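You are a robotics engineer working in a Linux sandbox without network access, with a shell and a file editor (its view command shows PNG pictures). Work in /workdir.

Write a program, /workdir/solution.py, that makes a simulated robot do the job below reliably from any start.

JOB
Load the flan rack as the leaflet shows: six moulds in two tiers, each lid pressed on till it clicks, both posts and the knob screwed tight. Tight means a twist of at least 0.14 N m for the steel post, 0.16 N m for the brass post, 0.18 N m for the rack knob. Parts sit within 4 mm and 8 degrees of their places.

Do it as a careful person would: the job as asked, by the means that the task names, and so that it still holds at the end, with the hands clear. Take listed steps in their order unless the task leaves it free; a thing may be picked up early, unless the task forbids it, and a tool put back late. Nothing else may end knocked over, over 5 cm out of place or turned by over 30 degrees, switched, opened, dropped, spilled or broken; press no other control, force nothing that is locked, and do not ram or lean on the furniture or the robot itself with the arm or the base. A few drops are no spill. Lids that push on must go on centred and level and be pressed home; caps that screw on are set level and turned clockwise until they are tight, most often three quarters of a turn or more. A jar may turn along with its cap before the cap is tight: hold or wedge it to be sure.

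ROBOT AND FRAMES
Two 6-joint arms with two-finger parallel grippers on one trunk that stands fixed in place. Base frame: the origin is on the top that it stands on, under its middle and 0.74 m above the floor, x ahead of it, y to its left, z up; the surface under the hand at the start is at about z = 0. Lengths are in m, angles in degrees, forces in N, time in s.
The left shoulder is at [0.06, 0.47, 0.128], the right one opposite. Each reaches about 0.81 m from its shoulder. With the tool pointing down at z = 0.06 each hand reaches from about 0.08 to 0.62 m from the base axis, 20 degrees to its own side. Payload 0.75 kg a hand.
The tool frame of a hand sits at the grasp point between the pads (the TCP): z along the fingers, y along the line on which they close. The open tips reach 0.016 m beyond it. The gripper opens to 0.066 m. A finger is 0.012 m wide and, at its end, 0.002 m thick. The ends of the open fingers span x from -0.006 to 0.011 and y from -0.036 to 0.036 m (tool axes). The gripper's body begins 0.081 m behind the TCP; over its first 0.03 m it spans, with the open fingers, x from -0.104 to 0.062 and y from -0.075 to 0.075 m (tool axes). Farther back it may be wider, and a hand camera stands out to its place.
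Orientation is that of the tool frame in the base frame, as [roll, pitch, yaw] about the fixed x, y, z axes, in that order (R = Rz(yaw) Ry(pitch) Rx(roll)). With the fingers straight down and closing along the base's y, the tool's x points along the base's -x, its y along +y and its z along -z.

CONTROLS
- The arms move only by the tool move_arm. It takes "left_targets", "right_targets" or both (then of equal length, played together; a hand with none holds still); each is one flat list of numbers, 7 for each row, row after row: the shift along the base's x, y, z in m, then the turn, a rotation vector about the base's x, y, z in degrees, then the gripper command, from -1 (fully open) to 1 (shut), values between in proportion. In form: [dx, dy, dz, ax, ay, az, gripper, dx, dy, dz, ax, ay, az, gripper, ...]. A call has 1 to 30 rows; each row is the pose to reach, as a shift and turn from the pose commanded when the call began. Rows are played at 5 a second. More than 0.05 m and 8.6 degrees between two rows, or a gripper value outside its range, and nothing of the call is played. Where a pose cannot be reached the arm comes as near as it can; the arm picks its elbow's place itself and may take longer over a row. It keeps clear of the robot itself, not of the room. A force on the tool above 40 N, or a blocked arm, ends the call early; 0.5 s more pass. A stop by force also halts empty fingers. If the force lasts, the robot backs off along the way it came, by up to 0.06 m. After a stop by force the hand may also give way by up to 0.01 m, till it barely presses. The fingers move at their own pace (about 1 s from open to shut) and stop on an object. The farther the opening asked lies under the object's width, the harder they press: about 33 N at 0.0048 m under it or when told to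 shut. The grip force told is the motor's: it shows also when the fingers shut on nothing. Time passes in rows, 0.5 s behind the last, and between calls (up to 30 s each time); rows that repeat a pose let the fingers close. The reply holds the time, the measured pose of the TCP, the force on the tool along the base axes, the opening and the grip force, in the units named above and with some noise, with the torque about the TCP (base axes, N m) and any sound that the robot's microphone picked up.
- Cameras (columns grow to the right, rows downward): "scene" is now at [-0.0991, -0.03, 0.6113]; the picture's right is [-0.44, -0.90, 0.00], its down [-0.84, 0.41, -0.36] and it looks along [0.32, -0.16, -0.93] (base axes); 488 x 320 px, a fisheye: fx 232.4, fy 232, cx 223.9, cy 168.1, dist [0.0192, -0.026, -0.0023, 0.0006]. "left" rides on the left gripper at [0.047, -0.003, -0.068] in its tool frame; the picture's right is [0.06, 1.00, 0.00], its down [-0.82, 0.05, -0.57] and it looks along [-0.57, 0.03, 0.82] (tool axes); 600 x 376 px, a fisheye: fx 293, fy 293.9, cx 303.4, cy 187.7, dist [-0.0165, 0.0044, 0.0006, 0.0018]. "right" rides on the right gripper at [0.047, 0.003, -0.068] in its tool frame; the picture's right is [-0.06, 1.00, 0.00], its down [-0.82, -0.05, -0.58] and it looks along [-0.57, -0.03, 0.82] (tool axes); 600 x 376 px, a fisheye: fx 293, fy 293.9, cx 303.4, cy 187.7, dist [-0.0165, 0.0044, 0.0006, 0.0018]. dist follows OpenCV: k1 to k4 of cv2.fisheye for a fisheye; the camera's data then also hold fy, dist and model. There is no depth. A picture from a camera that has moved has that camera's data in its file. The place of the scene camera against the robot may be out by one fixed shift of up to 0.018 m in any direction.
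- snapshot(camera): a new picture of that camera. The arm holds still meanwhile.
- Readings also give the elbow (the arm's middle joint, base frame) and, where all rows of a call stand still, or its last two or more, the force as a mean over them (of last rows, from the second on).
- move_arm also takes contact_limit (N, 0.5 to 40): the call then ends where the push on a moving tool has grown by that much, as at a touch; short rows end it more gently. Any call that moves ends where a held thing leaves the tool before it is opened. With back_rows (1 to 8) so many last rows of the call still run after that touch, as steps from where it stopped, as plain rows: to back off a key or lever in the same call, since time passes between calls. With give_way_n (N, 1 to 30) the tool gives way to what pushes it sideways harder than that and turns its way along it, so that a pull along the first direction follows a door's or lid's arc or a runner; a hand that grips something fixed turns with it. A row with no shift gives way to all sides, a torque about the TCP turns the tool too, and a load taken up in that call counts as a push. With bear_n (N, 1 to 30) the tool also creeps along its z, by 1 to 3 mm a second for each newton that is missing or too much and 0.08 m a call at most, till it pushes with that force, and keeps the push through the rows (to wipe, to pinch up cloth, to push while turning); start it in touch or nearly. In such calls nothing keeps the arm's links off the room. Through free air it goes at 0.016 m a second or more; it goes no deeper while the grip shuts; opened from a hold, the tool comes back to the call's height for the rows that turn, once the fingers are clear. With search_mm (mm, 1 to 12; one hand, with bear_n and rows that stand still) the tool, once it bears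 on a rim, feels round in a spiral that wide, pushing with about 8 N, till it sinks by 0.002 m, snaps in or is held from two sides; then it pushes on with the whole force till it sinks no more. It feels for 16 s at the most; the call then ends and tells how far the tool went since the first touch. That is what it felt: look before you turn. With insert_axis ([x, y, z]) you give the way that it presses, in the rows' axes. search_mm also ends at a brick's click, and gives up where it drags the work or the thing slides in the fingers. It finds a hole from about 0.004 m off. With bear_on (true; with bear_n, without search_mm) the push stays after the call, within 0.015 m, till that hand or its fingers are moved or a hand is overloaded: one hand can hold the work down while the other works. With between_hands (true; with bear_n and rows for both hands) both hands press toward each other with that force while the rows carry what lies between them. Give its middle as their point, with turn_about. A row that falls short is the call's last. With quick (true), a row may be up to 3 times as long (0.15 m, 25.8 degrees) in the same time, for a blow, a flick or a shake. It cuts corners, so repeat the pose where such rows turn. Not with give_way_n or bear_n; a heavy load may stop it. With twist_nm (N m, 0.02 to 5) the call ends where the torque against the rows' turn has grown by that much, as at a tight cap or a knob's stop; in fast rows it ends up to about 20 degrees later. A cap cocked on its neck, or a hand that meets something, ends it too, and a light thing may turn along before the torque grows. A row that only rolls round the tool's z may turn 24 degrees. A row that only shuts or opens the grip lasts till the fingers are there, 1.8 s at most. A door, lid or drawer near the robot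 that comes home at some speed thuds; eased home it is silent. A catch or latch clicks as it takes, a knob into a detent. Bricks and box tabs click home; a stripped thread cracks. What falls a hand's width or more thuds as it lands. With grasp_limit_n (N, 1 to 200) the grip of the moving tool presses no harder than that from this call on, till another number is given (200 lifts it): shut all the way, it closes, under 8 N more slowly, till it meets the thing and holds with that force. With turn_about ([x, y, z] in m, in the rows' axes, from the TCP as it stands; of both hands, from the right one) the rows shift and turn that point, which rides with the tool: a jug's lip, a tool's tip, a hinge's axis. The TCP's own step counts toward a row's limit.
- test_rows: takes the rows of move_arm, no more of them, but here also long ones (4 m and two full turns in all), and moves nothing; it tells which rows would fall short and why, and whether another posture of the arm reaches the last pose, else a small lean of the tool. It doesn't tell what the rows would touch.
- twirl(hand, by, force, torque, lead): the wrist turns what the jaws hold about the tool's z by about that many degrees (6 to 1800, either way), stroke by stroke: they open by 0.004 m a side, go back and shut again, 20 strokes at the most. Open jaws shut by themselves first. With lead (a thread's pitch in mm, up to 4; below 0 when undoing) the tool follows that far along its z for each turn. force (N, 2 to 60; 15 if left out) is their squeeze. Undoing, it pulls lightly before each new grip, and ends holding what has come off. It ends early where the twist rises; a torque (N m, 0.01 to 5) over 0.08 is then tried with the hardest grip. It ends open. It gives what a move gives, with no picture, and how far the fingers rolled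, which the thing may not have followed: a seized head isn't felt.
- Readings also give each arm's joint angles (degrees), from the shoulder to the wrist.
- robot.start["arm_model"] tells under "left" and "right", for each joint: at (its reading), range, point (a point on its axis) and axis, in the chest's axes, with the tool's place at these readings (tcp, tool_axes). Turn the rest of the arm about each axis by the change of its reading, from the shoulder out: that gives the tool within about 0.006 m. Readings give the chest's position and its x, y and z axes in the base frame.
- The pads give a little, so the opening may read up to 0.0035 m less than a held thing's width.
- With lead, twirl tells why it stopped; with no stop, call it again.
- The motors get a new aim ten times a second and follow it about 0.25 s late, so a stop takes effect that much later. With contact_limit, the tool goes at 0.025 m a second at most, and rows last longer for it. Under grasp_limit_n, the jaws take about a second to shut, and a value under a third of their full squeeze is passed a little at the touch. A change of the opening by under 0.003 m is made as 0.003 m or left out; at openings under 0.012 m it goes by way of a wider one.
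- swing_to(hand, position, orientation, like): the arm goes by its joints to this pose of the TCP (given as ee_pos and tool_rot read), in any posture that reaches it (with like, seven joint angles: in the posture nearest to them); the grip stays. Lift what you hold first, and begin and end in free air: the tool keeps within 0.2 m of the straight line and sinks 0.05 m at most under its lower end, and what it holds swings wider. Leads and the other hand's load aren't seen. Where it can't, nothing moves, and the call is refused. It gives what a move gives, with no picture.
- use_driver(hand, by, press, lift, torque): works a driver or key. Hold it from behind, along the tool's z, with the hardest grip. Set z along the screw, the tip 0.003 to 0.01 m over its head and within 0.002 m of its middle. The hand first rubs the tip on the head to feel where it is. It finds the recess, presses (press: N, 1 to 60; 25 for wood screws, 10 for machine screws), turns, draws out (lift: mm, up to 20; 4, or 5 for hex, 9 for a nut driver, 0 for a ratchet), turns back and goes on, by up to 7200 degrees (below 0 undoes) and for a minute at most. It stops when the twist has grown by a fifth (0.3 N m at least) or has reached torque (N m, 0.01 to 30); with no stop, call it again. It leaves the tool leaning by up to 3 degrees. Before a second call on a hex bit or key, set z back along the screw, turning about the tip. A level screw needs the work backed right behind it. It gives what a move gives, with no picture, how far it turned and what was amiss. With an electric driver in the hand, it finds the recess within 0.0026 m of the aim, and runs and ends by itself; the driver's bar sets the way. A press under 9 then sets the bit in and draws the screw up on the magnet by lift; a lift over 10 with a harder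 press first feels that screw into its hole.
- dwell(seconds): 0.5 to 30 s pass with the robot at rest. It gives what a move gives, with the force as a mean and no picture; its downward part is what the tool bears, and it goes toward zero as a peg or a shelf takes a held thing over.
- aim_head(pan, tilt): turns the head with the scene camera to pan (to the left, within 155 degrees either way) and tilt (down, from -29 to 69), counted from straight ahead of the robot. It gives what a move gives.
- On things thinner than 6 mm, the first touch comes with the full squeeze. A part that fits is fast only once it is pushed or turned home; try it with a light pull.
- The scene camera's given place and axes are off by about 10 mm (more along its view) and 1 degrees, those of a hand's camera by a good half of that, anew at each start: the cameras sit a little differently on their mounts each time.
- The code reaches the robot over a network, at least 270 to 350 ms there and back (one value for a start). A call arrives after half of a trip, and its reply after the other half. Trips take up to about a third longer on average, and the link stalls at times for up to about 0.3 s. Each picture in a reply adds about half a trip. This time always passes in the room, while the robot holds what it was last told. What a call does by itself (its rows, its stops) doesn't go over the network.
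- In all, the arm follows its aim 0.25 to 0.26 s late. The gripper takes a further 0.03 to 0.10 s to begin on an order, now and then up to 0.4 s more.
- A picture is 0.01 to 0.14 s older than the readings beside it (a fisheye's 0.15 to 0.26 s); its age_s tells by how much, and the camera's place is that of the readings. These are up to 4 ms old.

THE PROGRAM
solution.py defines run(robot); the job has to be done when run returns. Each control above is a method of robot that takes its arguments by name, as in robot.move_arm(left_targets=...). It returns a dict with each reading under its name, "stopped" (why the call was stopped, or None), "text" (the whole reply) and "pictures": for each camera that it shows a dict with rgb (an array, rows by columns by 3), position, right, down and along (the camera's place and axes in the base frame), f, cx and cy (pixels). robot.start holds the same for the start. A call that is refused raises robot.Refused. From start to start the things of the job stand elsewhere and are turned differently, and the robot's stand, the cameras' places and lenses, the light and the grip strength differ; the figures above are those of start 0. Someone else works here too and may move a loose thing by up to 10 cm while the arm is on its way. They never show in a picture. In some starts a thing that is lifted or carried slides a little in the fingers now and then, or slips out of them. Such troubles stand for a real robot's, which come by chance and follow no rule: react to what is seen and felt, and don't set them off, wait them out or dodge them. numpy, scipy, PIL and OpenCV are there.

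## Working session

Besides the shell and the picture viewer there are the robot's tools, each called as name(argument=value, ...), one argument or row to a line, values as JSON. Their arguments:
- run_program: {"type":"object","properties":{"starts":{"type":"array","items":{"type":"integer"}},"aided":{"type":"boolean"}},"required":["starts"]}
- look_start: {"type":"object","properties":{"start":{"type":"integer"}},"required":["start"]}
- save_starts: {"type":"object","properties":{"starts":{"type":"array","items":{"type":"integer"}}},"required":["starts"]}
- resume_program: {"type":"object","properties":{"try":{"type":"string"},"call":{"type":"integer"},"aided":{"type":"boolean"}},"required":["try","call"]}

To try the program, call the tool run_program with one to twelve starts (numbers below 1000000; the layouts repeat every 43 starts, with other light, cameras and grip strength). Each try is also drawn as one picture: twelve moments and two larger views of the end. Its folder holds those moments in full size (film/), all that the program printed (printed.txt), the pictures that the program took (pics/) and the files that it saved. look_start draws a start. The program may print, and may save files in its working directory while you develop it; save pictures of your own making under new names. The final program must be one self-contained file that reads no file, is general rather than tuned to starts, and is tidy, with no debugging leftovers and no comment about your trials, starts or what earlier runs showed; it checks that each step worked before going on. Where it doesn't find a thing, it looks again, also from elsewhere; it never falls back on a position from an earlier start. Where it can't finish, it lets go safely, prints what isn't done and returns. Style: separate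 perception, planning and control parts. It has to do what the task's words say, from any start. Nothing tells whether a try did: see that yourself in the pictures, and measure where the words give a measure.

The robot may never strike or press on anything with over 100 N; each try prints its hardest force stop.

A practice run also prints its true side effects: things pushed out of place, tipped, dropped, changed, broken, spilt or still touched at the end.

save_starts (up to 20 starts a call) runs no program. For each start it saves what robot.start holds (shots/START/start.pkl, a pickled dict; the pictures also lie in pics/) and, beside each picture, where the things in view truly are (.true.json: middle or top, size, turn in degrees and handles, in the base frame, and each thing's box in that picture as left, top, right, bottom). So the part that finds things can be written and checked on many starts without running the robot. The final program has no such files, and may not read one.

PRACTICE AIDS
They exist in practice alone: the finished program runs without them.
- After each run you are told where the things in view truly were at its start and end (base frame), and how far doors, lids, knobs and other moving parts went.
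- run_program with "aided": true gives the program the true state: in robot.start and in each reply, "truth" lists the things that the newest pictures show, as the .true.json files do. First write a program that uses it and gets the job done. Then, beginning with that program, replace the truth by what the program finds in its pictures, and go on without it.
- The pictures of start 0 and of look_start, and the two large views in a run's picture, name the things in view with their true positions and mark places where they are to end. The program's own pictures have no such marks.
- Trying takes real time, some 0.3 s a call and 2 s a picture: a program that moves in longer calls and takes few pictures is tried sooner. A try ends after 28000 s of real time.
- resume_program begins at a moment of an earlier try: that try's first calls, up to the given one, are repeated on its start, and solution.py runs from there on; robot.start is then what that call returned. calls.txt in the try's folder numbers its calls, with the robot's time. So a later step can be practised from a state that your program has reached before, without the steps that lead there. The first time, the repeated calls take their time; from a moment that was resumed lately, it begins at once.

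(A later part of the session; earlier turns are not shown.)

View /workdir/my/k232.png

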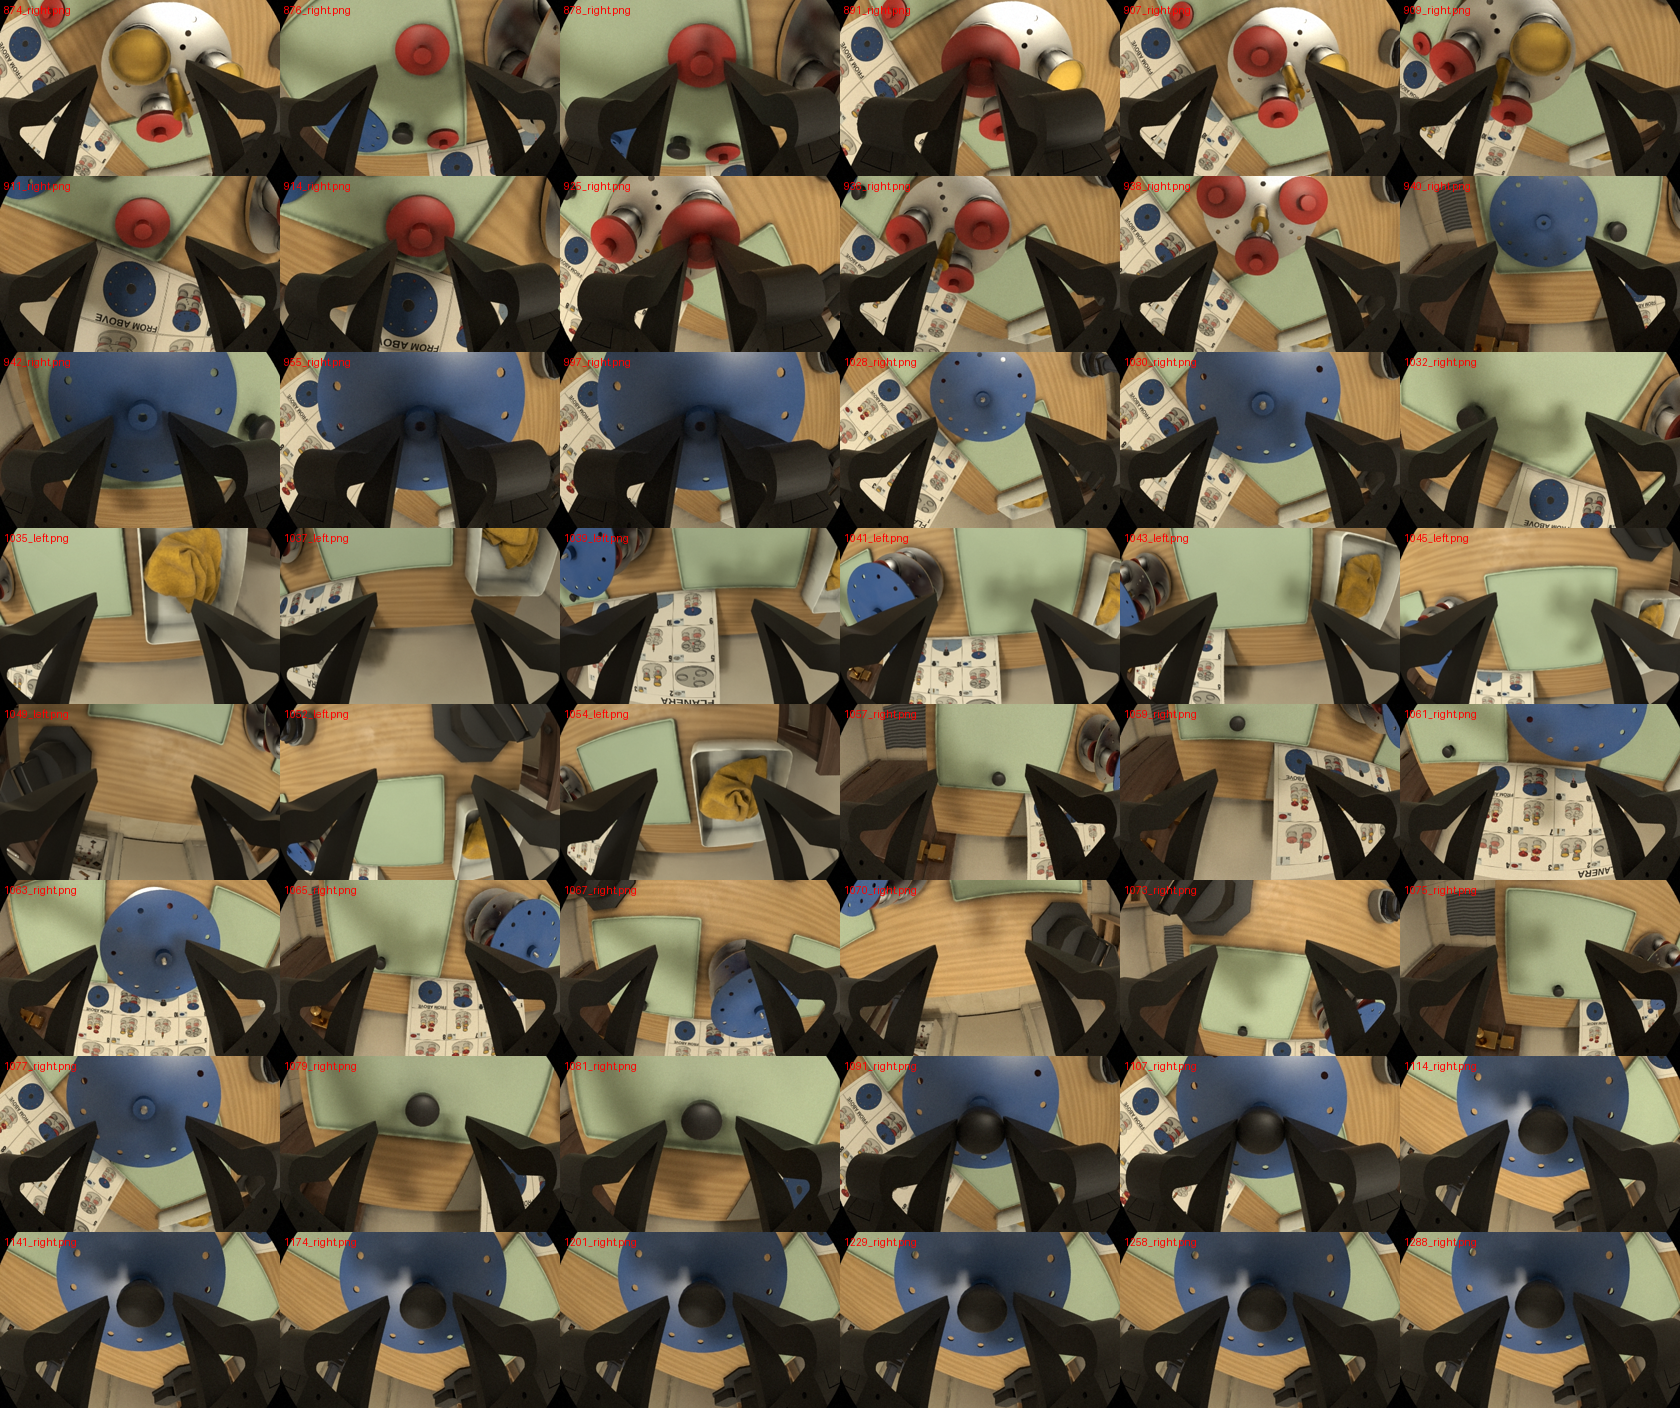

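View /workdir/runs/048_start232/film.png

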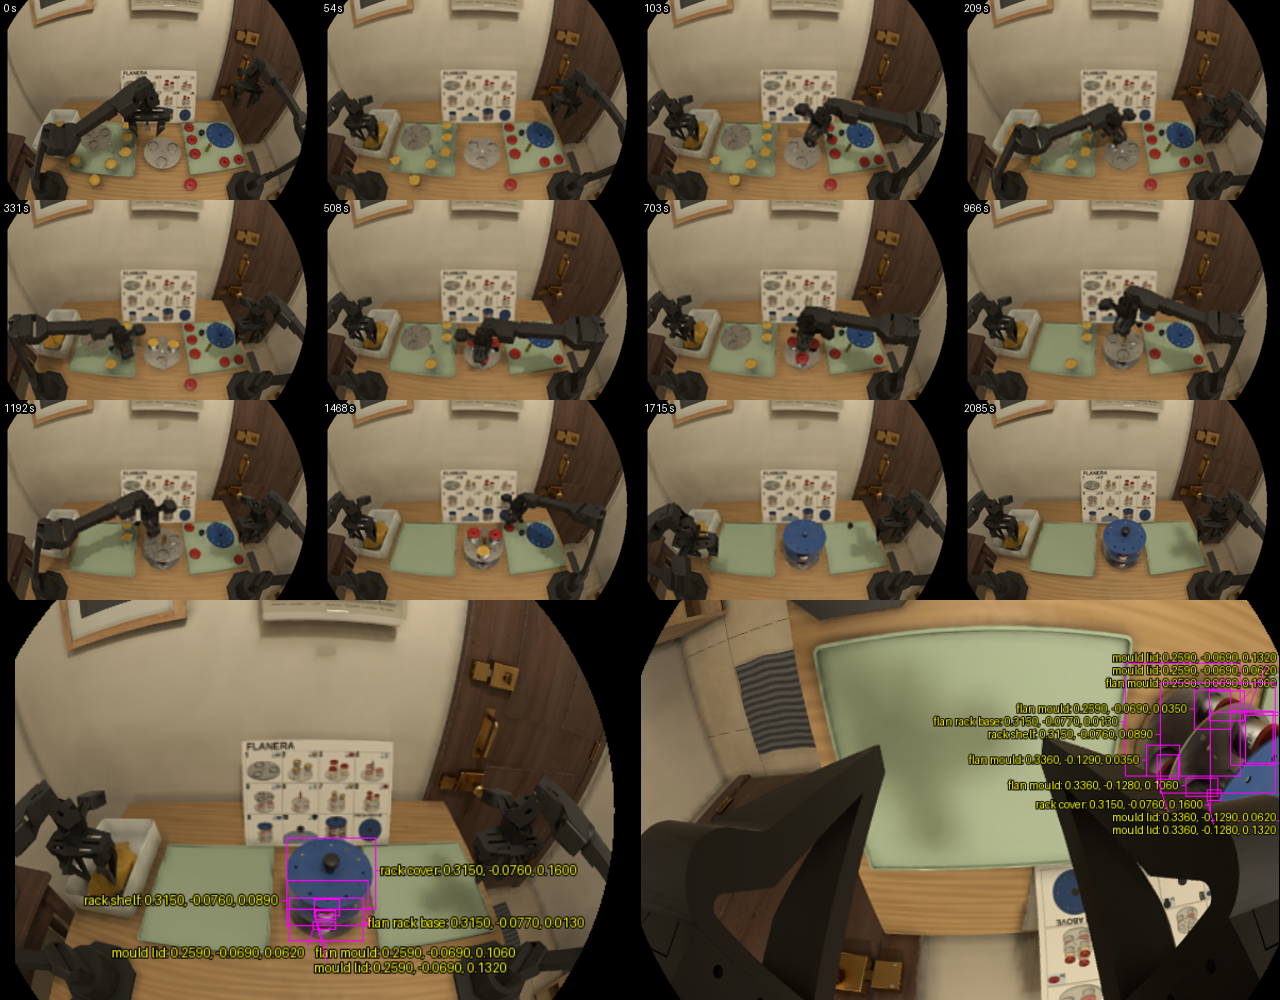

